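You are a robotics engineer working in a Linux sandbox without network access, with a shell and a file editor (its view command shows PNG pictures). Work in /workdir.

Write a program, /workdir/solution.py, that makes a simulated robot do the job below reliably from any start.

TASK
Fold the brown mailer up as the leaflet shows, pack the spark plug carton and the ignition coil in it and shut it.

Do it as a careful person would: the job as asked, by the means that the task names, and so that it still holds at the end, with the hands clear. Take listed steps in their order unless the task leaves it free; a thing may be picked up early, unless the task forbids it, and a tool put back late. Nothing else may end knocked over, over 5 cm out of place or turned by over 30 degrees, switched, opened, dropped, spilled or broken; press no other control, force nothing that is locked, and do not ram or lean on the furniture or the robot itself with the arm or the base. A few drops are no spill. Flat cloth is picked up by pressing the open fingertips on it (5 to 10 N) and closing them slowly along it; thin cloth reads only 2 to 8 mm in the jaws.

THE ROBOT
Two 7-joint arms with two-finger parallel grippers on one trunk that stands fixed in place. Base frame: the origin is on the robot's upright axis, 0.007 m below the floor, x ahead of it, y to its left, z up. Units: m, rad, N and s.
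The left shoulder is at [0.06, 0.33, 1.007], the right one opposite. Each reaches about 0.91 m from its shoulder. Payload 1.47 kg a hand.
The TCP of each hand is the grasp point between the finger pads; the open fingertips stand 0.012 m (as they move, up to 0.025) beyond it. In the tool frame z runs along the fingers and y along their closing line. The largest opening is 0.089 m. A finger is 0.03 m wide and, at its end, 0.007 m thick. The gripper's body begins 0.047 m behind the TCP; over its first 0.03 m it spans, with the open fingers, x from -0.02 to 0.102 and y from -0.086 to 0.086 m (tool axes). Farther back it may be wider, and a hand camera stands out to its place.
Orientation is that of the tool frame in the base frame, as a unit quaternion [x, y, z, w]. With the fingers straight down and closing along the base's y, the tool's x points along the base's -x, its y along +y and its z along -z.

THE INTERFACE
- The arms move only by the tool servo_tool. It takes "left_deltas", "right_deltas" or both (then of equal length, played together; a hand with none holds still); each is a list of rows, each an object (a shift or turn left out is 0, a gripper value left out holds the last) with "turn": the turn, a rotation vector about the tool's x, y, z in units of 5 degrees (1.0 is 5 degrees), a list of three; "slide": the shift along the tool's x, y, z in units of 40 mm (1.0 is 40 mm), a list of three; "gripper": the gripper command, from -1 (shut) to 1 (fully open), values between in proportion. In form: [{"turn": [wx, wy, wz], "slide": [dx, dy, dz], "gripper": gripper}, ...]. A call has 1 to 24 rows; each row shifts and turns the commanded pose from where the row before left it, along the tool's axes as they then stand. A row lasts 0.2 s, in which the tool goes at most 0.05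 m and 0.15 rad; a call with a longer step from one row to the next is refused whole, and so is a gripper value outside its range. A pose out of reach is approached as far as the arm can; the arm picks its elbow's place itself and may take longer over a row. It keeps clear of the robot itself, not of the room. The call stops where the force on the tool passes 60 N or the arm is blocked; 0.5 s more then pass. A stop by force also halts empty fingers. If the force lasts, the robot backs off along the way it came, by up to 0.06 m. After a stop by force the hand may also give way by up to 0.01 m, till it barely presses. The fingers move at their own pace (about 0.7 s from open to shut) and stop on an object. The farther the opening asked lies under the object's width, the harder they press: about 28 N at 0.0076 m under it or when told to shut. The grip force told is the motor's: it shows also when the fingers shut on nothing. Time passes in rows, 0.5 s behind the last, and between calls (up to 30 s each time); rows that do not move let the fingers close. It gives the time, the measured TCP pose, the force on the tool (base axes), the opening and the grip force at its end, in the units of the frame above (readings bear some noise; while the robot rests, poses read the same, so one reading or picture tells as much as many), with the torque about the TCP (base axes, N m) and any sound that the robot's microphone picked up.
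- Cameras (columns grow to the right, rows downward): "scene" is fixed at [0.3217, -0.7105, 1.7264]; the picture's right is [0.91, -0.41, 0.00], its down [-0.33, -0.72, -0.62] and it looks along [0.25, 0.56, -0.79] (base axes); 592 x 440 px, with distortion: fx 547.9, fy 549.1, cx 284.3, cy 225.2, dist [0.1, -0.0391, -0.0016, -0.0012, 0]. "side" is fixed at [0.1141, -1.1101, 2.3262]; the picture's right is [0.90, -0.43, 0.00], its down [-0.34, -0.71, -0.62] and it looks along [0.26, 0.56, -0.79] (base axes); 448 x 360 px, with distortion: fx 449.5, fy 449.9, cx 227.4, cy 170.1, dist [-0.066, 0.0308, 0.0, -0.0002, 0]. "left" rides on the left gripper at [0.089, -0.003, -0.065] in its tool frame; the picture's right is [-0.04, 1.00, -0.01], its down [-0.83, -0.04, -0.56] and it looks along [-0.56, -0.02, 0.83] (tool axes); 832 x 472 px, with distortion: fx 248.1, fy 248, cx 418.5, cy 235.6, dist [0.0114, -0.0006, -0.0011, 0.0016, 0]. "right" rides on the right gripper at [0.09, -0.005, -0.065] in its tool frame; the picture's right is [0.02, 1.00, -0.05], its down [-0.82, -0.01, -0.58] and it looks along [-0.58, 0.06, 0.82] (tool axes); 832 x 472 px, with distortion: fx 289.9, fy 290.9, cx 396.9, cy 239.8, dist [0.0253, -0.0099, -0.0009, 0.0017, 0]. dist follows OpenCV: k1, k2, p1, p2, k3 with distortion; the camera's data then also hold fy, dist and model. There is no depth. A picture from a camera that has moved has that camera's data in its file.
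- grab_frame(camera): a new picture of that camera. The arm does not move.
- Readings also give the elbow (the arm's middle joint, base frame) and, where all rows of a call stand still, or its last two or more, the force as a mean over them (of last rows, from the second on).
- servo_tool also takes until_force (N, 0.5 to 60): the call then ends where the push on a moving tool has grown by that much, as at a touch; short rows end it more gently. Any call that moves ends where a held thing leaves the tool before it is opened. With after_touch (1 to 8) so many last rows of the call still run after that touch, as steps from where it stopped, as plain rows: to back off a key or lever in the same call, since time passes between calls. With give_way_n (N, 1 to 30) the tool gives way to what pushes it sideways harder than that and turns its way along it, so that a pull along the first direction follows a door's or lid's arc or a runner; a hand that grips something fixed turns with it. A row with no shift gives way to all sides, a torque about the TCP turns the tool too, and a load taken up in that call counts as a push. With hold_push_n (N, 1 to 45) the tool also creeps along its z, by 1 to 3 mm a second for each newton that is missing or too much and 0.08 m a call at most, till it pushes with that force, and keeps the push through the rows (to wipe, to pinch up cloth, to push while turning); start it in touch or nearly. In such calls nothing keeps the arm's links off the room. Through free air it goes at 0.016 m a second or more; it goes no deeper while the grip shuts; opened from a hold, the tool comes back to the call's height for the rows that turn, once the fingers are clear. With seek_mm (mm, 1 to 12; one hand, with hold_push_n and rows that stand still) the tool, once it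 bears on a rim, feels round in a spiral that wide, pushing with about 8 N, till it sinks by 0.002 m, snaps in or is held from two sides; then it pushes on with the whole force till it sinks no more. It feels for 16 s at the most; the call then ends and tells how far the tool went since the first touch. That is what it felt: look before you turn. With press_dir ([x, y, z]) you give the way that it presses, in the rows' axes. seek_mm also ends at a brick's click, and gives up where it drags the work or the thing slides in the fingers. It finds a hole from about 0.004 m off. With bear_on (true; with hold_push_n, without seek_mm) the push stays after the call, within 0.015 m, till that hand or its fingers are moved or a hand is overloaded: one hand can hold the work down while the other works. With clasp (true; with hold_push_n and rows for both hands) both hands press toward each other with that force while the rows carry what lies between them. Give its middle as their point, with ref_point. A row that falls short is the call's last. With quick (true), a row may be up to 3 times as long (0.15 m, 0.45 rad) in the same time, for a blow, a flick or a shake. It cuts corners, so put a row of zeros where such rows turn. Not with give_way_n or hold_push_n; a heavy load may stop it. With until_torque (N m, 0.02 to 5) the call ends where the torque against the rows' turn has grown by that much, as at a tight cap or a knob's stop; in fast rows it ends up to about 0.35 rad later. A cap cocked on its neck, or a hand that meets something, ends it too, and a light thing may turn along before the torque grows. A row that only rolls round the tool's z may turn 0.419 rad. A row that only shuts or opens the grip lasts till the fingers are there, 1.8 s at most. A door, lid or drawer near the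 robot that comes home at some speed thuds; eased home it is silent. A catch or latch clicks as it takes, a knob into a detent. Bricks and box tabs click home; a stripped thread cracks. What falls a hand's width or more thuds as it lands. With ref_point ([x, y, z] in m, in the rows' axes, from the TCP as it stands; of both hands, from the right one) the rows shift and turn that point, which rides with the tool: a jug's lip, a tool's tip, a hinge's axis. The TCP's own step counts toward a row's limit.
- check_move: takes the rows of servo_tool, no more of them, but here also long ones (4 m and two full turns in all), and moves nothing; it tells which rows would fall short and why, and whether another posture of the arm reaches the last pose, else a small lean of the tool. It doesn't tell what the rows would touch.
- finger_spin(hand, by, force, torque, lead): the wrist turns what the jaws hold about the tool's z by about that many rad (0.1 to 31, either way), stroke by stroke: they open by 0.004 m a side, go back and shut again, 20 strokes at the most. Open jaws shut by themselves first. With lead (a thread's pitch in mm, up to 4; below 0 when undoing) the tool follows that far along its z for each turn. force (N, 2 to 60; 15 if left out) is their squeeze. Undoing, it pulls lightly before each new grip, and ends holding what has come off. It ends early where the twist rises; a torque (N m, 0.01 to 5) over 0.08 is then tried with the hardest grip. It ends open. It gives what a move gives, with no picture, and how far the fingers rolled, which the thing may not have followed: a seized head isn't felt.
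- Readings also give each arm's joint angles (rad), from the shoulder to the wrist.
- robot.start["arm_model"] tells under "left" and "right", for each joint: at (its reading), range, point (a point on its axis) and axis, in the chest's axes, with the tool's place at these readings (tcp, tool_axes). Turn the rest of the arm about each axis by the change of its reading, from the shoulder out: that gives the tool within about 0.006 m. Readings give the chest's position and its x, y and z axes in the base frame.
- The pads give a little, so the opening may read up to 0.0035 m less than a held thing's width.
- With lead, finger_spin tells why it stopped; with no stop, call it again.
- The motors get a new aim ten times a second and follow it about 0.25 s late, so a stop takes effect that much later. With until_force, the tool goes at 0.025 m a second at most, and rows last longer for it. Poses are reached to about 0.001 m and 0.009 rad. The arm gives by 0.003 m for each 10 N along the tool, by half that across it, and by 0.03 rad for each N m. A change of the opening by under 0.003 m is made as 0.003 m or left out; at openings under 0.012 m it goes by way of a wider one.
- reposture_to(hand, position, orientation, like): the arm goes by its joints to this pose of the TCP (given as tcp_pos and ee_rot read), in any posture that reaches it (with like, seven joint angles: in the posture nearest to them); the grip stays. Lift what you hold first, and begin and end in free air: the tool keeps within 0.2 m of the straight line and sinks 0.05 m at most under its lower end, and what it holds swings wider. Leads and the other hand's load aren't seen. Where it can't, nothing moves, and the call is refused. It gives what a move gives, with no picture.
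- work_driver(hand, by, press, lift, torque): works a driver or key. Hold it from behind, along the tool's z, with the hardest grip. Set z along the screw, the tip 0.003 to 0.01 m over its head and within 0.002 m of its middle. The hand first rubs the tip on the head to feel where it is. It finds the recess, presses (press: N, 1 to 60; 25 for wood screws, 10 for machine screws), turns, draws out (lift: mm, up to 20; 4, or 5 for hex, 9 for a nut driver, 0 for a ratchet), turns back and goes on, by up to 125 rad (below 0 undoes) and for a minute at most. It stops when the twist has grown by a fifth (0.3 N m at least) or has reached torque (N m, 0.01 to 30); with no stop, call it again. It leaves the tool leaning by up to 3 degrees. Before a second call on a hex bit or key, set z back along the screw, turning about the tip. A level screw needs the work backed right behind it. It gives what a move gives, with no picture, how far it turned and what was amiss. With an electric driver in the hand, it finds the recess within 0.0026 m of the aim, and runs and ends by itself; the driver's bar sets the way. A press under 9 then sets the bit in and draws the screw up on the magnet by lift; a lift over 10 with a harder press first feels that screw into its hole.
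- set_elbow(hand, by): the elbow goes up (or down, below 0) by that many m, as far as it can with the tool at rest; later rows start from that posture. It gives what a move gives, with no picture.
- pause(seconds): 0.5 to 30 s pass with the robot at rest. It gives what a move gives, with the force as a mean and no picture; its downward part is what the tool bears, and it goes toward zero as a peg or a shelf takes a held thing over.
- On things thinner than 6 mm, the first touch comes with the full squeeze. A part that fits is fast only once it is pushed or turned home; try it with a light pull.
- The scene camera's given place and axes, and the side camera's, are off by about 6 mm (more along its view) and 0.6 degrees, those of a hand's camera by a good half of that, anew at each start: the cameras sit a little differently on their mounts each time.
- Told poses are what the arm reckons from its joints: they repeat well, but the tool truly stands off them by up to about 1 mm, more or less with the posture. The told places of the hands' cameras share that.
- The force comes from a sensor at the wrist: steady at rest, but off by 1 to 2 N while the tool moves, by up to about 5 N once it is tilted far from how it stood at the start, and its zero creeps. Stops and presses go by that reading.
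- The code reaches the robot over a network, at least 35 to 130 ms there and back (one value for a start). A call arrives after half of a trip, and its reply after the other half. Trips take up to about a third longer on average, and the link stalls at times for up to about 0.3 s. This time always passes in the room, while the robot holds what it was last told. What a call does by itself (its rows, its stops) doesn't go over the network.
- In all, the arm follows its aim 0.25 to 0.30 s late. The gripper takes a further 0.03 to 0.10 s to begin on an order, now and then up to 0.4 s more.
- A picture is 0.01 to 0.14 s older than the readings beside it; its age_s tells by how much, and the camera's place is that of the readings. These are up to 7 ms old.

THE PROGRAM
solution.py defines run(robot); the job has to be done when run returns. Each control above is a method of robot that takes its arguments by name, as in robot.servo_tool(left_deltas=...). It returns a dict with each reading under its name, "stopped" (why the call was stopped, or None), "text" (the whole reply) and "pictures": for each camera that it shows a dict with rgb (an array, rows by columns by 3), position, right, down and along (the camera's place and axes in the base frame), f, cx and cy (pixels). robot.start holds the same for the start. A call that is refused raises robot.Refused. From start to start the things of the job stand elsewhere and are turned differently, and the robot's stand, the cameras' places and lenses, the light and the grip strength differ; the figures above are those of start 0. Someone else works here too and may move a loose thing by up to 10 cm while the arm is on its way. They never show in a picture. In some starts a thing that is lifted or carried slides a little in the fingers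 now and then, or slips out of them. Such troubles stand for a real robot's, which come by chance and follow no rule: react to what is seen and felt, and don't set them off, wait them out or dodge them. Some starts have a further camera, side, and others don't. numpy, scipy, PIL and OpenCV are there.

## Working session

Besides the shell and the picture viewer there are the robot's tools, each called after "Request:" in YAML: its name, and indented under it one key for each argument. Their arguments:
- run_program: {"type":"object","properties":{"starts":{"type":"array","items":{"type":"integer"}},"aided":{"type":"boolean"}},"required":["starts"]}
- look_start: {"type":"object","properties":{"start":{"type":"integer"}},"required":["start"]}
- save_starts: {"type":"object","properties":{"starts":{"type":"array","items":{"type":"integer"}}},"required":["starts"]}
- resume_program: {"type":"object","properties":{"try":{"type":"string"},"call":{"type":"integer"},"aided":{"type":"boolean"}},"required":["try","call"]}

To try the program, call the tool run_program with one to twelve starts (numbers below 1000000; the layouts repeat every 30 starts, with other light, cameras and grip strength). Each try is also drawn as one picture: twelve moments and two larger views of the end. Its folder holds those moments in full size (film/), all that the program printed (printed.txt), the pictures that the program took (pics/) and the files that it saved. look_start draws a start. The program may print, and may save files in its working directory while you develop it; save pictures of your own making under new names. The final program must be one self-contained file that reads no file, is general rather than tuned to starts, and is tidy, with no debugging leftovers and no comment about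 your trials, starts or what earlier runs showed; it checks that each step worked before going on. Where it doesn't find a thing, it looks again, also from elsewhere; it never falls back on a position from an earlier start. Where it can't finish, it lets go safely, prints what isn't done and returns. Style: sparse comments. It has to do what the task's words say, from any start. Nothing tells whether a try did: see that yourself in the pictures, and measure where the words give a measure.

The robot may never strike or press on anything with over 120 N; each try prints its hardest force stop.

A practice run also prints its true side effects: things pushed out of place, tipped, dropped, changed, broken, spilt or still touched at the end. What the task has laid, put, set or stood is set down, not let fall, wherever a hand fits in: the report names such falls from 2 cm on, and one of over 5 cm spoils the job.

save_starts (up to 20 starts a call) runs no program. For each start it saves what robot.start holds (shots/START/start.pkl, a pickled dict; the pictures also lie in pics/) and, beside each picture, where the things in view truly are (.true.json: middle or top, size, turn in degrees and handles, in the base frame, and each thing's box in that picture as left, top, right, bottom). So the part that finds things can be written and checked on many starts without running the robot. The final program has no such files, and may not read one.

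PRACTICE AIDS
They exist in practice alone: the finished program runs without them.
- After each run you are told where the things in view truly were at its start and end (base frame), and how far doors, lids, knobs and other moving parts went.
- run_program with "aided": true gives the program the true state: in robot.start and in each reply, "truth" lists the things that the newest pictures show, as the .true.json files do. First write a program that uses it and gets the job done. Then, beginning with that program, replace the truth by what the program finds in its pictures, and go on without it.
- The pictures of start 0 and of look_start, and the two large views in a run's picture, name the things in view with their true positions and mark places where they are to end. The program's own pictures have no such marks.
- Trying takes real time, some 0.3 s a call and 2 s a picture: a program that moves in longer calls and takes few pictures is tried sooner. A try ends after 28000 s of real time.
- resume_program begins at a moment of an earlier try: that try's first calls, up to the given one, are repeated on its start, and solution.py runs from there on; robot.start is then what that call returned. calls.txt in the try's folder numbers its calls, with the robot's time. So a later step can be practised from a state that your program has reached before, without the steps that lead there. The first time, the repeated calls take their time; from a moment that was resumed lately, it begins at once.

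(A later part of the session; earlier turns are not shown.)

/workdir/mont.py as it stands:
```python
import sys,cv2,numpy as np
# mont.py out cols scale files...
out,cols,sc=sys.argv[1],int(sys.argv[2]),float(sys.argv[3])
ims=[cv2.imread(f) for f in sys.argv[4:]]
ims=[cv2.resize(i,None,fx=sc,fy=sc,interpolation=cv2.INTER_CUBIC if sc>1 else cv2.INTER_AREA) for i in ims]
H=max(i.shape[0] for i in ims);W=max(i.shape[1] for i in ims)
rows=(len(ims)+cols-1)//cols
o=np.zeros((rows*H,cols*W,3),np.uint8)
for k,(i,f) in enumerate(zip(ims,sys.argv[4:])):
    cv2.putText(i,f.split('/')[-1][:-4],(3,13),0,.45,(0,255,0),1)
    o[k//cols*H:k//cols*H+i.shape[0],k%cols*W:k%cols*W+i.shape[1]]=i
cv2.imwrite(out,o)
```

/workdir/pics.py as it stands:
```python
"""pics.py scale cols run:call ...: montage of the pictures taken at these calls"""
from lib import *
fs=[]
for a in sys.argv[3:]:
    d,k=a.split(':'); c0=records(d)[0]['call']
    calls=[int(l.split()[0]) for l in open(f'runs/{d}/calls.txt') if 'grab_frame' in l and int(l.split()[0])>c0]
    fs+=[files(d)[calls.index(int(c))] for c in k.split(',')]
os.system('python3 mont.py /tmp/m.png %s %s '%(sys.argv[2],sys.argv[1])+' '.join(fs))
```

View /tmp/m.png

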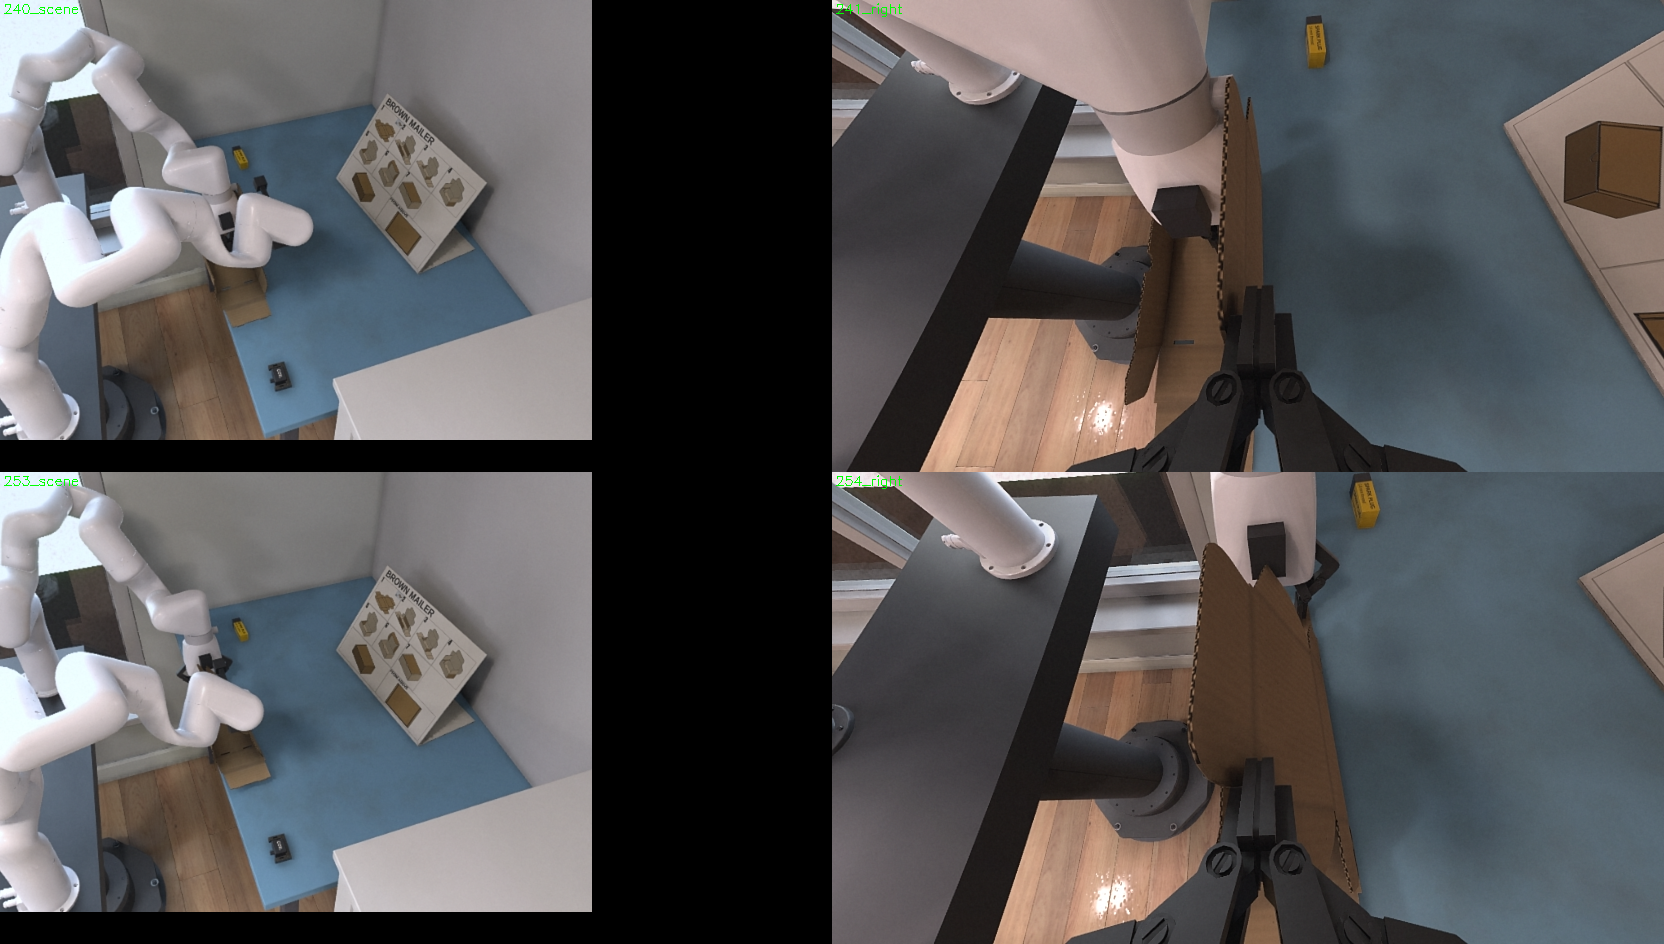

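```bash
cd /workdir && for d in runs/05[34]_*; do c=$(grep -m1 b120 $d/log.txt | awk '{print $2-2}'); awk -v c=$c -v d=$d '$1==c || $1==c+3 {printf "%s ", $0}' $d/trace.txt | sed 's/| w [^|]*| q [^|]*| el [^ ]*//g' | cut -c1-200; echo; done; echo; for d in 054_start119 054_start23; do echo == $d; awk '/STAGE 4 /,/STAGE 6\x27\x27 /' runs/$d/log.txt | cut -c1-190; done
```

```text
211 309.2 r tip 42.5 -16.5 174.7 | err 0.5 0.5 2.1 -0 -0 -0 | F 0.4 0.3 0.5    214 313.3 r tip 39.9 33.1 42.5 | err -0.1 1.4 2.2 -0 -0 -1 | F -0.1 -0.1 2.0    

166 256.4 r tip 42.4 -16.7 173.0 | err 0.4 0.3 0.5 -0 -0 -0 | F -0.1 0.1 0.4    169 260.5 r tip 40.7 32.6 41.4 | err 0.7 0.9 1.1 -0 0 -0 | F -0.0 0.5 2.0    

179 266.4 r tip 43.3 -17.0 173.0 | err 1.3 0.0 0.5 0 0 0 | F 0.7 0.5 0.6    182 270.7 r tip 40.2 33.3 41.2 | err 0.2 1.6 0.9 -0 -0 -0 | F 0.9 0.8 1.4    

139 225.0 r tip 42.1 -17.6 171.3 | err 0.1 -0.6 -1.3 0 -0 0 | F -0.0 0.2 0.0    142 229.2 r tip 40.2 32.7 40.0 | err 0.2 1.0 -0.3 -0 0 0 | F -0.0 0.6 1.7    

253 400.6 r tip 43.0 -17.2 173.6 | err 1.0 -0.2 1.0 -0 0 -0 | F 0.1 1.3 -0.3    256 404.9 r tip 41.5 31.3 41.3 | err 1.5 -0.4 0.9 -0 1 -0 | F 0.0 1.2 1.5    

163 249.3 r tip 42.7 -16.2 173.8 | err 0.7 0.8 1.2 -0 -0 0 | F 0.3 0.4 0.0    166 253.5 r tip 40.8 32.0 41.4 | err 0.8 0.3 1.0 -0 0 0 | F -0.1 0.5 2.1    

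163 247.6 r tip 42.8 -17.2 173.2 | err 0.8 -0.2 0.6 0 0 0 | F -0.2 0.2 -0.8    166 251.7 r tip 41.9 32.3 41.6 | err 1.9 0.6 1.3 0 0 0 | F 0.8 0.5 0.8    

201 322.0 r tip 41.8 -17.2 171.8 | err -0.2 -0.1 -0.8 -0 -0 -0 | F -0.2 -0.1 0.6    204 326.2 r tip 39.1 33.1 39.7 | err -0.9 1.4 -0.7 0 -0 -0 | F -0.6 0.6 1.3    

188 280.2 r tip 42.7 -17.6 173.1 | err 0.7 -0.6 0.5 0 -0 -0 | F -0.9 0.2 1.1    191 284.5 r tip 40.3 32.3 41.0 | err 0.3 0.6 0.7 0 0 -0 | F -0.2 0.6 0.6    

202 292.6 r tip 43.8 -16.8 172.6 | err 1.8 0.2 0.1 0 0 -0 | F 0.6 0.6 0.0    205 296.7 r tip 41.4 33.0 40.8 | err 1.4 1.3 0.4 0 -0 -1 | F -0.2 1.3 1.0    

140 228.2 r tip 42.7 -17.1 171.2 | err 0.7 -0.1 -1.3 0 -0 0 | F 0.2 0.7 -1.2    143 232.4 r tip 41.2 32.9 39.2 | err 1.2 1.2 -1.2 0 0 0 | F 0.0 1.8 1.8    

153 242.4 r tip 42.3 -17.0 172.1 | err 0.3 0.1 -0.5 -0 -0 -0 | F -0.4 0.1 0.1    156 246.7 r tip 40.2 32.8 40.4 | err 0.2 1.1 0.0 -0 0 -0 | F -0.7 1.2 1.2    

218 351.6 r tip 51.5 -14.7 177.7 | err 9.5 2.3 5.2 -0 -1 0 | F 11.0 -2.8 8.9    221 356.0 r tip 38.4 39.4 56.1 | err -1.6 7.7 15.8 -0 -1 -1 | F 1.5 0.9 21.3    

235 383.7 r tip 42.0 -16.7 173.2 | err 0.0 0.4 0.6 -0 -1 -0 | F 0.1 0.2 -0.7    238 388.0 r tip 39.8 32.6 41.2 | err -0.2 0.9 0.8 -0 0 -0 | F -0.2 -0.1 1.1    

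235 353.2 r tip 41.4 -16.4 173.0 | err -0.6 0.7 0.4 -0 -0 0 | F -3.2 2.1 -0.1    238 357.5 r tip 40.4 32.9 40.2 | err 0.4 1.2 -0.1 0 0 0 | F 0.7 1.8 0.8    

200 316.8 r tip 43.1 -16.2 172.2 | err 1.1 0.8 -0.3 0 -0 0 | F -0.2 0.5 0.0    203 321.1 r tip 42.0 32.3 40.2 | err 2.0 0.6 -0.1 -0 0 0 | F -0.5 0.5 2.7    

209 329.4 r tip 42.7 -16.1 172.3 | err 0.7 0.9 -0.2 0 -0 -0 | F -0.4 0.4 1.2    212 333.7 r tip 40.4 32.9 40.8 | err 0.4 1.2 0.5 -0 -0 -0 | F -0.3 0.5 2.5    

139 218.0 r tip 41.5 -16.3 172.4 | err -0.5 0.7 -0.1 0 -0 -0 | F 0.3 0.4 -0.9    142 222.2 r tip 39.3 32.1 41.2 | err -0.7 0.4 0.9 0 0 -0 | F 0.6 1.3 1.9    


== 054_start119
STAGE 4 fold the right ears call 252 t 389.2
   look 1 191/10 255 off [-0.4, 1.1, 0.4] 0.3  bw=91
   look 1 161/0 258 off [0.2, 0.6, 0.4] 0.5  
   look 1 416/14 268 off [-0.1, 0.7, 0.4] -0.5  
   look 1 215/12 273 off [-0.5, 0.4, 0.4] -0.4  bw=86
   look 0 150/12 278 off [-0.6, 0.5, 0.4] -0.5  
   look 2 204/11 284 off [0.4, -0.2, 0.4] -0.6  rbe=79
   look 19 117/10 290 off [1.3, -1.0, 2.4] -0.7  rfe=90 row=-2
FAILED 290 the mailer has moved
   failed 291 off [1.3, -1.0, 2.4] -0.7  
STAGE 4' fold the right ears call 303 t 470.4
   look 3 233/0 305 off [0.3, 0.4, 1.4] -0.0  
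   measure rbe 80/79
   measure rfe 110/90
   look 1 338/9 311 off [1.2, 0.3, 1.4] -0.2  
   measure rbe 78/79
   measure rfe 94/90
   look 1 138/0 316 off [0.5, 0.2, 1.4] -0.1  fw=77
   look 0 77/0 321 off [0.5, 0.3, 1.4] -0.2  
   look 0 437/0 329 off [0.8, 0.4, 1.4] -0.3  
   measure rbe 78/79
   measure rfe 92/90
STAGE 5 fold the left ears call 329 t 505.9
   look 1 251/0 334 off [1.2, 0.5, 1.4] -0.2  
   look 1 130/0 339 off [1.4, 0.7, 1.4] -0.0  
   look 2 157/0 345 off [-0.0, 1.1, 0.4] -0.4  lbe=79
   look 2 172/5 351 off [-0.6, 0.1, 0.4] -0.6  lfe=82
   look 2 416/0 359 off [0.4, 0.4, 0.4] -0.2  
   measure lbe 78/79
   measure lfe 80/82
STAGE 6 fold the left side wall call 359 t 559.9
   look 1 223/1 364 off [0.8, 0.9, 0.4] 0.0  bw=80 fw=82
   look 3 134/0 367 off [0.3, 0.8, 0.4] 0.5  fw=90
   side up 373 off [1.3, 0.7, 0.4] -0.5  lbe=90 lfe=90 liw=8 low=90 lwt=9 row=-0
   dragged 380 off [-0.7, 0.9, 0.4] 0.5  liw=112 lwt=68
   dragged 388 off [-0.5, 2.9, 0.4] 1.5  bw=83 liw=114 lwt=65
   dragged 396 off [-0.4, 3.9, 0.4] 1.5  
   look 18 513/0 407 off [0.9, 1.5, 0.4] -0.3  lbe=82 lfe=87 liw=70 low=52 lwt=41
   measure low 52/52
FAILED 407 the fold stands at 52 degrees
   failed 408 off [0.9, 1.5, 0.4] -0.3  
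STAGE 6' fold the left side wall call 410 t 643.2
   look 3 269/0 412 off [-0.4, 0.2, 0.4] 0.2  
   look 3 485/0 418 off [1.2, 1.3, 0.4] -0.2  
   look 1 392/0 421 off [1.1, 1.4, 0.4] 0.0  
   look 2 228/0 424 off [1.0, 2.1, 0.4] 0.3  
   look 2 489/0 434 off [1.6, 1.6, 0.4] 0.2  
   look 1 185/0 439 off [1.5, 1.2, 0.4] 0.5  
   look 2 97/0 442 off [1.4, 1.4, 0.4] -0.2  
   side up 448 off [1.4, 0.4, 0.4] -0.2  
   dragged 455 off [37.8, 10.0, 1.4] 4.8 1 fw=84 lbe=63 lfe=60 low=13
   dragged 463 off [42.8, 9.8, 1.4] 3.8 1 lfe=56 low=3
   dragged 471 off [51.8, 10.4, 1.4] 4.8 1 liw=66 lwt=38
   look 66 387/0 482 off [0.6, 3.9, 1.4] -0.7 1 lfe=66 liw=69 lwt=32 row=-3
   measure low 10
FAILED 482 the fold stands at 10 degrees
   failed 483 off [0.6, 3.9, 1.4] -0.7 1 
STAGE 6'' fold the left side wall call 485 t 752.8
== 054_start23
STAGE 4 fold the right ears call 215 t 347.4
   look 1 242/21 218 off [0.4, -0.9, 0.9] 0.1  bw=90
   look 1 202/0 221 off [0.1, -0.1, 0.9] 0.1  fw=90
   look 2 334/18 230 off [-1.4, -0.4, 0.9] -0.1  
   look 1 141/0 235 off [-2.1, -0.0, 0.9] -0.0  bw=86 fw=86
   look 1 89/0 240 off [-2.0, -0.5, 0.9] 0.2  
   look 1 157/0 246 off [-1.7, -0.2, 0.9] -0.1  rbe=80
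   look 1 199/0 252 off [-1.8, 0.1, 0.9] -0.4  rfe=80
   look 1 358/0 259 off [-1.3, -1.1, 0.9] -0.5  
   measure rbe 80/80
   measure rfe 80/80
STAGE 5 fold the left ears call 259 t 422.8
   look 2 311/0 262 off [0.5, -1.0, 0.9] -0.5  bw=79 fw=79
   look 1 230/1 265 off [-0.7, -0.4, 0.9] 0.4  fw=90
   look 1 386/16 274 off [-1.5, -0.8, 0.9] 0.2  l=-0
   look 3 270/0 279 off [1.3, -0.7, 0.9] 0.1  fw=86
   look 1 131/0 284 off [1.7, -0.3, 0.9] 0.1  
   look 2 176/0 290 off [0.1, -0.2, 0.9] -0.0  lbe=78
   look 0 187/0 296 off [-0.2, -0.0, 0.9] -0.0  lfe=81
   look 2 392/0 303 off [-0.9, -1.0, 0.9] 0.3  
   measure lbe 78/78
   measure lfe 80/81
STAGE 6 fold the left side wall call 303 t 492.8
   look 1 312/0 306 off [-0.4, -0.9, 0.9] 0.4  fw=79
   look 1 246/0 309 off [-1.4, 0.1, 0.9] 0.4  fw=90
   look 2 355/0 318 off [-1.8, -1.0, 0.9] -0.2  
   look 3 219/0 323 off [1.4, -0.3, 0.9] -0.1  fw=86
   look 2 166/3 326 off [0.0, 0.2, 0.9] 0.1  fw=90
   side up 332 off [2.0, 1.2, 0.9] 0.1  lbe=90 lfe=90 liw=8 low=90 lwt=8
   dragged 339 off [-1.0, 4.1, 0.9] 1.1  bw=82 fw=87 liw=117 lwt=63
   dragged 347 off [-2.0, 7.1, 0.9] 3.1  
   dragged 355 off [-2.0, 8.1, 0.9] 5.1  
   look 20 426/0 365 off [-1.2, 1.3, 0.9] -0.2  lbe=82 lfe=84 liw=71 low=52 lwt=39
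   measure low 50/52
FAILED 365 the fold stands at 50 degrees
   failed 366 off [-1.2, 1.3, 0.9] -0.2  
STAGE 6' fold the left side wall call 368 t 598.1
   look 2 303/0 370 off [0.1, 0.3, 0.9] -0.4  
   look 1 373/0 375 off [-1.0, -0.2, 0.9] -0.2  
   look 2 191/2 380 off [-0.3, 1.0, 0.9] 0.1  
   look 1 156/3 383 off [0.1, 1.4, 0.9] 0.3  fw=90 lfe=87
   side up 389 off [-1.0, -0.5, 0.9] 0.3  
   dragged 396 off [46.8, -4.6, 0.9] -3.7  fw=80 lbe=62 lfe=54 low=0
   dragged 404 off [54.9, -4.1, 0.9] -2.7  lbe=59 lfe=60 liw=68 lwt=36
   dragged 412 off [55.0, -2.1, 0.9] -1.7  
LOOKFAIL 422
FAILED 422 the mailer is not seen where it should be
   failed 423 off [55.1, -1.1, 0.9] -1.7  lbe=62 lfe=64 liw=64 lwt=34
STAGE 6'' fold the left side wall call 425 t 682.5
```

```bash
cd /workdir && f() { awk -v a=$2 -v b=$3 '$1>=a && $1<=b' runs/$1/trace.txt | sed 's/| w [^|]*//; s/| el [^ ]*//' | cut -c1-170; }; f 054_start119 371 395; echo; f 054_start23 330 346; echo; c=$(grep -m1 "side up" runs/054_start53/log.txt | awk '{print $3}'); f 054_start53 $((c-2)) $((c+10));  grep -h "side up\|dragged\|click" runs/05[34]_*/log.txt | cut -c1-110 | awk '/side up/{printf "\n"} {printf "%s", $0}' | sed "s/side up//; s/dragged/D/g; s/off//g; s/heard://g; s/[][',]//g; s/  */ /g; s/[lr][bf]e=[0-9]* //g" | cut -c1-200
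```

```text
371 582.2 l tip -89.5 -15.1 96.5 | err -0.1 -0.1 0.5 -0 0 0 | F -1.2 0.2 -0.1 | q 1.0 0.4 -0.7 2.0 0.9 0.8 -1.7   
374 585.3 l tip -64.9 -10.7 70.8 | err -0.4 1.3 4.9 -0 -0 0 | F -2.6 -1.3 7.0 | q 0.7 0.5 -0.5 2.1 1.7 1.1 -2.5   
375 588.4 r tip -39.5 0.7 39.2 | err -0.3 0.7 1.2 -0 -0 -0 | F -1.8 1.6 0.6 | q 0.2 0.6 0.3 1.9 0.6 0.6 1.5   
376 590.2 l tip -99.9 -4.1 31.2 | err -0.3 -0.1 -0.5 -0 0 -0 | F -0.5 0.4 -0.1 | q 0.6 0.6 -0.5 2.1 1.6 1.1 -2.5   
377 591.9 r tip -57.6 0.6 18.4 | err 0.2 0.6 0.5 -0 -0 0 | F 0.0 1.6 0.5 | q 0.2 0.6 0.3 1.9 0.6 0.5 1.5   
378 594.1 r tip -74.2 -0.2 17.8 | err 4.5 -0.2 -4.1 -0 -0 1 | F 4.3 1.6 -0.3 | q 0.3 0.6 0.3 1.9 0.5 0.5 1.5   
379 596.4 r tip -70.2 0.5 8.9 | err 0.1 0.5 1.5 -0 -0 0 | F -0.2 0.3 3.5 | q 0.2 0.6 0.3 1.9 0.6 0.5 1.5   
381 597.7 l tip -103.0 -4.4 70.8 | err 0.4 -0.4 0.5 -0 0 -0 | F -0.5 0.2 -0.3 | q 0.7 0.5 -0.5 2.1 1.5 1.1 -2.4   
382 598.8 l tip -74.5 -4.0 76.6 | err 0.4 0.0 0.3 -0 0 -0 | F -0.1 -0.4 0.2 | q 0.7 0.5 -0.5 2.1 1.6 1.1 -2.4   
383 600.4 l tip -73.3 -3.8 68.3 | err 1.6 0.2 2.5 -0 0 0 | F 0.9 -0.4 4.4 | q 0.7 0.5 -0.5 2.1 1.6 1.1 -2.4   
384 601.6 l tip -103.5 -4.2 72.4 | err -0.1 -0.2 0.1 0 -0 0 | F -0.2 -0.2 -0.1 | q 0.7 0.5 -0.5 2.1 1.5 1.1 -2.4   
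385 602.9 l tip -100.2 -4.0 31.6 | err -0.6 -0.0 -0.1 0 -0 0 | F -1.5 -0.6 0.2 | q 0.6 0.6 -0.5 2.1 1.6 1.1 -2.5   
386 605.5 r tip -76.2 1.5 20.2 | err 5.5 1.5 -1.7 -0 -0 1 | F 5.6 0.7 -1.2 | q 0.3 0.6 0.3 1.9 0.5 0.5 1.5   
387 608.0 r tip -69.9 0.5 8.9 | err 0.3 0.5 1.5 -0 -0 0 | F 0.8 0.7 2.7 | q 0.2 0.6 0.3 1.9 0.6 0.5 1.5   
389 609.2 l tip -103.6 -4.5 70.3 | err -0.2 -0.5 0.1 0 -0 -0 | F 0.1 -0.1 0.0 | q 0.7 0.5 -0.5 2.1 1.6 1.1 -2.4   
390 610.2 l tip -74.4 -4.8 76.0 | err 0.5 -0.8 -0.2 -0 0 -0 | F 0.2 -0.1 0.0 | q 0.7 0.5 -0.5 2.1 1.6 1.1 -2.4   
391 612.1 l tip -72.3 -3.1 67.9 | err 2.6 0.9 5.1 -0 -0 0 | F 1.5 -0.4 6.4 | q 0.7 0.5 -0.5 2.1 1.6 1.1 -2.4   
392 613.3 l tip -103.7 -4.6 72.2 | err -0.3 -0.6 -0.1 0 0 -0 | F -0.1 -0.1 0.1 | q 0.7 0.5 -0.5 2.1 1.5 1.1 -2.4   
393 614.5 l tip -100.3 -4.0 31.5 | err -0.7 0.0 -0.2 0 0 -0 | F -2.0 -0.7 0.4 | q 0.7 0.6 -0.5 2.1 1.6 1.1 -2.5   
394 617.2 r tip -77.3 1.8 19.4 | err 7.5 1.8 -2.6 -1 -0 1 | F 7.2 1.2 -0.3 | q 0.3 0.6 0.3 1.9 0.5 0.5 1.5   
395 619.6 r tip -70.1 0.5 9.0 | err 0.2 0.5 1.6 -0 -0 0 | F 0.5 1.4 2.1 | q 0.2 0.6 0.3 1.9 0.6 0.5 1.5   

330 536.5 l tip -89.8 -15.3 95.7 | err -0.5 -0.3 -0.3 0 -0 0 | F -0.3 -0.1 0.8 | q -0.2 0.3 0.2 2.0 0.5 0.9 -2.0   
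333 539.6 l tip -67.0 -10.5 71.0 | err -2.5 1.5 5.2 -0 -0 0 | F -3.5 -2.1 11.7 | q -0.5 0.6 0.3 1.9 0.9 1.2 -2.4   
334 543.0 r tip -39.3 0.6 39.2 | err -0.1 0.6 1.3 -0 -0 0 | F 0.2 0.2 1.0 | q 0.6 1.0 0.2 1.1 0.3 0.7 2.1   
335 545.7 l tip -99.7 -3.7 32.1 | err -0.1 0.3 0.4 0 0 0 | F 0.2 -0.4 0.3 | q -0.5 0.7 0.2 1.8 0.8 1.2 -2.4   
336 547.3 r tip -57.2 1.5 19.6 | err 0.6 1.5 1.6 -0 -0 0 | F 2.1 0.1 3.1 | q 0.7 1.1 0.2 0.9 0.3 0.8 2.1   
337 549.6 r tip -73.5 1.4 15.7 | err 5.4 1.3 -6.0 -0 0 1 | F 6.2 1.9 -1.5 | q 0.7 1.2 0.2 0.9 0.3 0.8 2.1   
338 551.9 r tip -70.4 0.2 8.8 | err -0.1 0.2 1.5 -0 -0 0 | F 3.4 -0.3 2.6 | q 0.7 1.2 0.2 0.9 0.3 0.8 2.1   
340 553.0 l tip -102.9 -4.4 70.1 | err 0.5 -0.4 -0.2 0 0 0 | F 0.0 -0.6 0.1 | q -0.5 0.6 0.2 1.8 0.8 1.2 -2.4   
341 554.1 l tip -75.0 -4.3 76.4 | err -0.1 -0.3 0.1 0 0 0 | F -0.0 0.2 0.2 | q -0.5 0.6 0.2 1.9 0.9 1.2 -2.4   
342 555.8 l tip -73.9 -3.9 67.8 | err 1.0 0.1 2.0 -0 0 0 | F 0.8 -0.9 4.5 | q -0.5 0.6 0.2 1.8 0.9 1.2 -2.4   
343 557.6 l tip -103.0 -4.1 72.7 | err 0.4 -0.1 0.4 0 0 0 | F 0.4 0.0 0.3 | q -0.5 0.6 0.2 1.8 0.8 1.2 -2.4   
344 558.9 l tip -101.4 -2.7 32.0 | err -1.8 1.3 0.3 0 -0 0 | F -2.6 -0.6 1.1 | q -0.5 0.7 0.2 1.8 0.8 1.2 -2.4   
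345 561.5 r tip -77.4 1.5 18.7 | err 4.5 1.4 -2.9 -0 0 1 | F 9.3 -0.5 0.3 | q 0.7 1.2 0.2 0.9 0.3 0.7 2.1   
346 564.0 r tip -70.2 1.4 8.9 | err 0.1 1.3 1.5 0 0 -0 | F 3.3 0.7 2.4 | q 0.7 1.2 0.2 0.8 0.3 0.8 2.1   

339 540.2 l tip -89.5 -15.0 96.6 | err -0.2 -0.0 0.6 -0 -0 -0 | F -0.8 -1.0 0.5 | q -0.2 0.3 0.1 2.0 0.5 0.9 -2.0   
342 543.3 l tip -65.5 -11.5 70.1 | err -1.0 0.5 4.3 -0 0 0 | F -3.1 -3.2 8.9 | q -0.5 0.6 0.2 1.9 0.9 1.2 -2.4   
343 547.1 r tip -39.4 0.0 37.3 | err -0.1 0.0 -0.6 0 -0 0 | F -0.5 0.0 1.4 | q 0.6 1.0 0.2 1.1 0.3 0.7 2.1   
344 548.9 l tip -99.5 -4.3 31.4 | err 0.1 -0.3 -0.3 -0 0 0 | F -0.6 -0.5 -0.3 | q -0.5 0.7 0.2 1.8 0.8 1.2 -2.4   
345 550.6 r tip -56.9 0.4 18.7 | err 1.0 0.4 0.7 -0 -0 0 | F 0.9 -0.0 3.2 | q 0.7 1.1 0.2 0.9 0.3 0.8 2.1   
346 552.8 r tip -74.5 0.6 14.8 | err 4.5 0.5 -6.9 -0 0 1 | F 4.9 1.5 0.6 | q 0.7 1.2 0.2 0.9 0.3 0.7 2.1   
347 555.1 r tip -70.2 0.7 8.8 | err 0.1 0.6 1.5 -0 -0 0 | F 2.2 -0.6 3.2 | q 0.7 1.2 0.2 0.9 0.3 0.8 2.1   
349 557.0 l tip -103.2 -3.7 69.6 | err 0.2 0.3 -0.6 -0 0 0 | F -0.2 -0.3 -0.1 | q -0.5 0.6 0.2 1.8 0.8 1.2 -2.4   
350 558.2 l tip -74.9 -4.2 75.4 | err 0.0 -0.2 -0.8 -0 0 0 | F -0.1 -0.6 0.0 | q -0.4 0.6 0.2 1.9 0.9 1.2 -2.4   
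351 559.8 l tip -74.0 -4.1 68.3 | err 0.9 -0.1 2.5 -0 0 0 | F 0.5 -1.6 6.6 | q -0.4 0.6 0.2 1.8 0.9 1.2 -2.4   

 315 0.6 0.4 0.2 0.3 liw=8 low=90 lwt=9 ! 497.3 click click D 322 -0.6 4.3 0.2 1.3 bw=88 liw=97 lwt=84
 343 -0.8 0.9 0.2 -0.0 riw=8 row=90 rwt=9 ! 545.8 click click D 350 1.9 11.0 0.2 -5.0 riw=96 rwt=84
 270 1.6 1.0 0.3 -0.1 liw=7 low=90 lwt=8 ! 455.5 click click D 277 -0.7 3.8 0.3 1.9 bw=88 fw=88 liw=97 lwt=84
 298 -1.1 0.9 0.3 -0.2 riw=8 row=90 rwt=8 ! 502.1 click click D 305 1.8 3.1 0.3 -1.2 riw=96 rwt=84
 283 2.0 0.3 0.4 0.3 liw=8 low=90 lwt=9 ! 467.1 click click D 290 -0.1 3.2 0.4 1.3 bw=88 fw=88 liw=97 lwt=84
 311 -2.0 -0.2 4.4 -0.5 3 riw=6 row=90 rwt=7 ! 514.9 click click D 318 1.1 4.8 0.4 -2.5 riw=96 rwt=85
 241 -0.2 -0.0 -0.3 0.3 liw=8 low=90 lwt=9 D 248 -1.4 2.9 -0.3 1.3 bw=85 fw=88 liw=98 lwt=82 ! 422.2 click click
 272 -1.1 1.2 -0.3 -0.3 riw=8 row=90 rwt=9 ! 469.0 click click D 279 0.6 6.2 -0.3 -2.3 riw=96 rwt=84
 355 0.4 0.1 0.0 0.0 liw=8 low=90 lwt=9 ! 592.2 click click D 362 -0.9 5.0 0.0 2.0 bw=88 fw=88 liw=96 lwt=84
 383 -0.3 0.6 0.0 0.2 riw=8 row=90 rwt=10 ! 639.4 click click D 390 1.6 3.6 0.0 -1.8 riw=97 rwt=84
 265 1.9 -0.1 -0.2 -0.5 liw=7 low=90 lwt=8 ! 436.3 click click D 272 -0.4 2.6 -0.2 0.5 bw=88 liw=97 lwt=84
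 293 -0.6 1.4 -0.2 0.2 riw=8 row=90 rwt=9 ! 483.4 click click D 300 0.8 8.6 -0.2 -4.8 riw=96 rwt=84
 265 1.3 1.0 -0.2 0.2 liw=8 low=90 lwt=9 D 272 -0.5 4.1 -0.2 1.2 bw=84 liw=102 lwt=78 D 280 -0.4 6.1 -0.2 2.2 liw=99 lwt=81 ! 451.6 click click
 304 0.4 0.4 -0.2 0.2 riw=8 row=90 rwt=10 D 311 1.9 4.3 -0.2 -1.8 riw=106 rwt=71 ! 511.8 click click D 319 0.8 3.4 -0.2 -1.8 riw=97 rwt=83
 303 1.0 0.7 -0.1 -0.3 liw=8 low=90 lwt=9 ! 516.2 click click D 310 -1.0 3.6 -0.1 1.7 bw=88 liw=97 lwt=84
 331 -2.3 0.4 -0.1 0.1 riw=7 row=90 rwt=8 ! 566.3 click click D 338 0.7 3.4 -0.1 -1.9 riw=96 rwt=84
 292 0.8 -0.2 -0.6 -0.6 liw=8 low=90 lwt=9 ! 477.6 click click D 299 -0.2 1.8 -0.6 0.4 bw=88 liw=96 lwt=84
 320 -0.6 -0.6 -0.6 -0.0 riw=8 row=90 rwt=9 ! 524.5 click click D 327 1.6 3.3 -0.6 -2.0 riw=96 rwt=84
 304 0.6 -0.8 -0.3 0.1 liw=8 low=90 lwt=9 D 311 -1.1 3.4 -0.3 1.1 bw=85 fw=87 liw=98 lwt=83 ! 483.5 click click D 319 -1.0 4.4 -0.3 2.1 bw=88
 340 -0.8 -0.1 -0.3 0.1 riw=8 row=90 rwt=9 ! 536.4 click click D 347 0.7 3.8 -0.3 -1.9 riw=97 rwt=84
 244 -0.5 -1.5 0.0 0.2 liw=8 low=90 lwt=10 ! 425.3 click click D 251 -1.7 1.4 0.0 1.2 bw=87 liw=98 lwt=83
 272 -2.5 1.8 0.0 0.3 riw=7 row=90 rwt=8 ! 475.6 click click D 279 0.2 6.9 0.0 -3.7 riw=97 rwt=83
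 255 1.7 0.0 -0.3 -0.3 liw=8 low=90 lwt=9 D 262 -0.2 3.1 -0.3 0.7 bw=84 liw=101 lwt=80 D 270 -1.1 5.2 -0.3 2.7 liw=98 lwt=83 ! 451.7 click click
 294 0.8 -0.8 -0.3 0.1 riw=8 row=90 rwt=9 ! 501.9 click click D 301 1.2 3.2 -0.3 -2.9 riw=96 rwt=84
 337 1.5 0.7 -0.2 -0.2 liw=8 low=90 lwt=9 ! 573.7 click click D 344 -0.5 3.7 -0.2 1.8 bw=87 liw=98 lwt=83
 365 -0.9 0.5 -0.2 -0.5 riw=7 row=90 rwt=9 ! 621.2 click click D 372 1.2 4.5 -0.2 -2.5 riw=96 rwt=84
 373 1.3 0.7 0.4 -0.5 liw=8 low=90 lwt=9 row=-0 D 380 -0.7 0.9 0.4 0.5 liw=112 lwt=68 D 388 -0.5 2.9 0.4 1.5 bw=83 liw=114 lwt=65 D 396 -0.4 3.9 0.4 1.5 
 448 1.4 0.4 0.4 -0.2 D 455 37.8 10.0 1.4 4.8 1 fw=84 low=13 D 463 42.8 9.8 1.4 3.8 1 low=3 D 471 51.8 10.4 1.4 4.8 1 liw=66 lwt=38
 522 -0.8 0.2 0.4 0.4 low=6 row=-0 D 529 -0.8 0.2 0.4 0.4 fw=87 liw=113 low=0 lwt=0 D 537 -0.8 0.2 0.4 0.4 liw=81 lwt=6 D 545 -1.8 0.3 0.4 0.4 liw=73 lwt=10
 581 1.0 0.1 0.4 -0.1 low=9 lwt=12 D 588 2.8 -4.0 0.4 -0.1 liw=63 low=2 D 596 2.8 -4.0 0.4 -0.1 liw=60 D 604 2.8 -4.0 0.4 -0.1 
 640 0.3 0.5 0.4 -0.3 low=9 D 647 0.3 0.5 0.4 -0.3 low=3 D 655 0.3 0.5 0.4 -0.3 D 663 1.3 0.5 0.4 0.7 liw=55
 332 2.0 1.2 0.9 0.1 liw=8 low=90 lwt=8 D 339 -1.0 4.1 0.9 1.1 bw=82 fw=87 liw=117 lwt=63 D 347 -2.0 7.1 0.9 3.1 D 355 -2.0 8.1 0.9 5.1 
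 389 -1.0 -0.5 0.9 0.3 D 396 46.8 -4.6 0.9 -3.7 fw=80 low=0 D 404 54.9 -4.1 0.9 -2.7 liw=68 lwt=36 D 412 55.0 -2.1 0.9 -1.7 
 461 -0.6 0.3 0.9 -0.2 low=6 D 468 -2.6 2.4 0.9 -0.2 fw=86 liw=109 low=-0 lwt=-0 D 476 -3.6 2.4 0.9 0.8 fw=83 liw=95 D 484 -2.6 3.4 0.9 2.8 liw=65 lwt=15
 518 3.5 0.3 0.9 0.1 D 525 4.5 0.3 0.9 1.1 fw=86 low=2 lwt=12 D 533 5.5 0.3 0.9 1.1 liw=58 D 541 6.5 0.2 0.9 1.1 
 590 0.4 -0.3 0.9 0.2 D 597 1.3 -1.3 0.9 0.2 fw=86 liw=60 low=2 D 605 2.3 -1.3 0.9 1.2 D 613 3.3 -1.4 0.9 0.2 
 341 -0.5 0.4 -0.2 -0.2 liw=8 low=90 lwt=9 D 348 -1.4 2.4 -0.2 0.8 bw=82 liw=114 lwt=64 D 356 -1.4 4.4 -0.2 1.8 D 364 -1.4 7.4 -0.2 4.8 liw=117 ! 586.6 click click hardest press of base trunk or arm s
 403 -0.9 -0.3 -0.2 0.4 riw=8 row=90 rwt=9 ! 653.0 click click hardest press of base trunk or arm so far: 77 N D 410 0.2 1.7 -0.2 -0.6 riw=96 rwt=84
 243 -0.6 -0.5 0.2 -0.2 liw=8 low=90 lwt=10 ! 409.5 click click D 250 -0.8 1.5 0.2 0.8 bw=88 fw=88 liw=96 lwt=84
 271 -1.0 0.9 0.2 -0.0 riw=8 row=90 rwt=9 D 278 3.5 9.2 0.2 -5.0 riw=94 rwt=76 ! 470.7 click click D 286 0.8 4.0 0.2 -4.0 riw=97 rwt=83
```

```bash
cd /workdir && c=$(grep -m1 "dragged" runs/054_start53/log.txt | awk '{print $2}'); python3 pics.py 1 2 054_start119:380,396 054_start23:339 054_start53:$c && echo ok
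```

```text
ok
```

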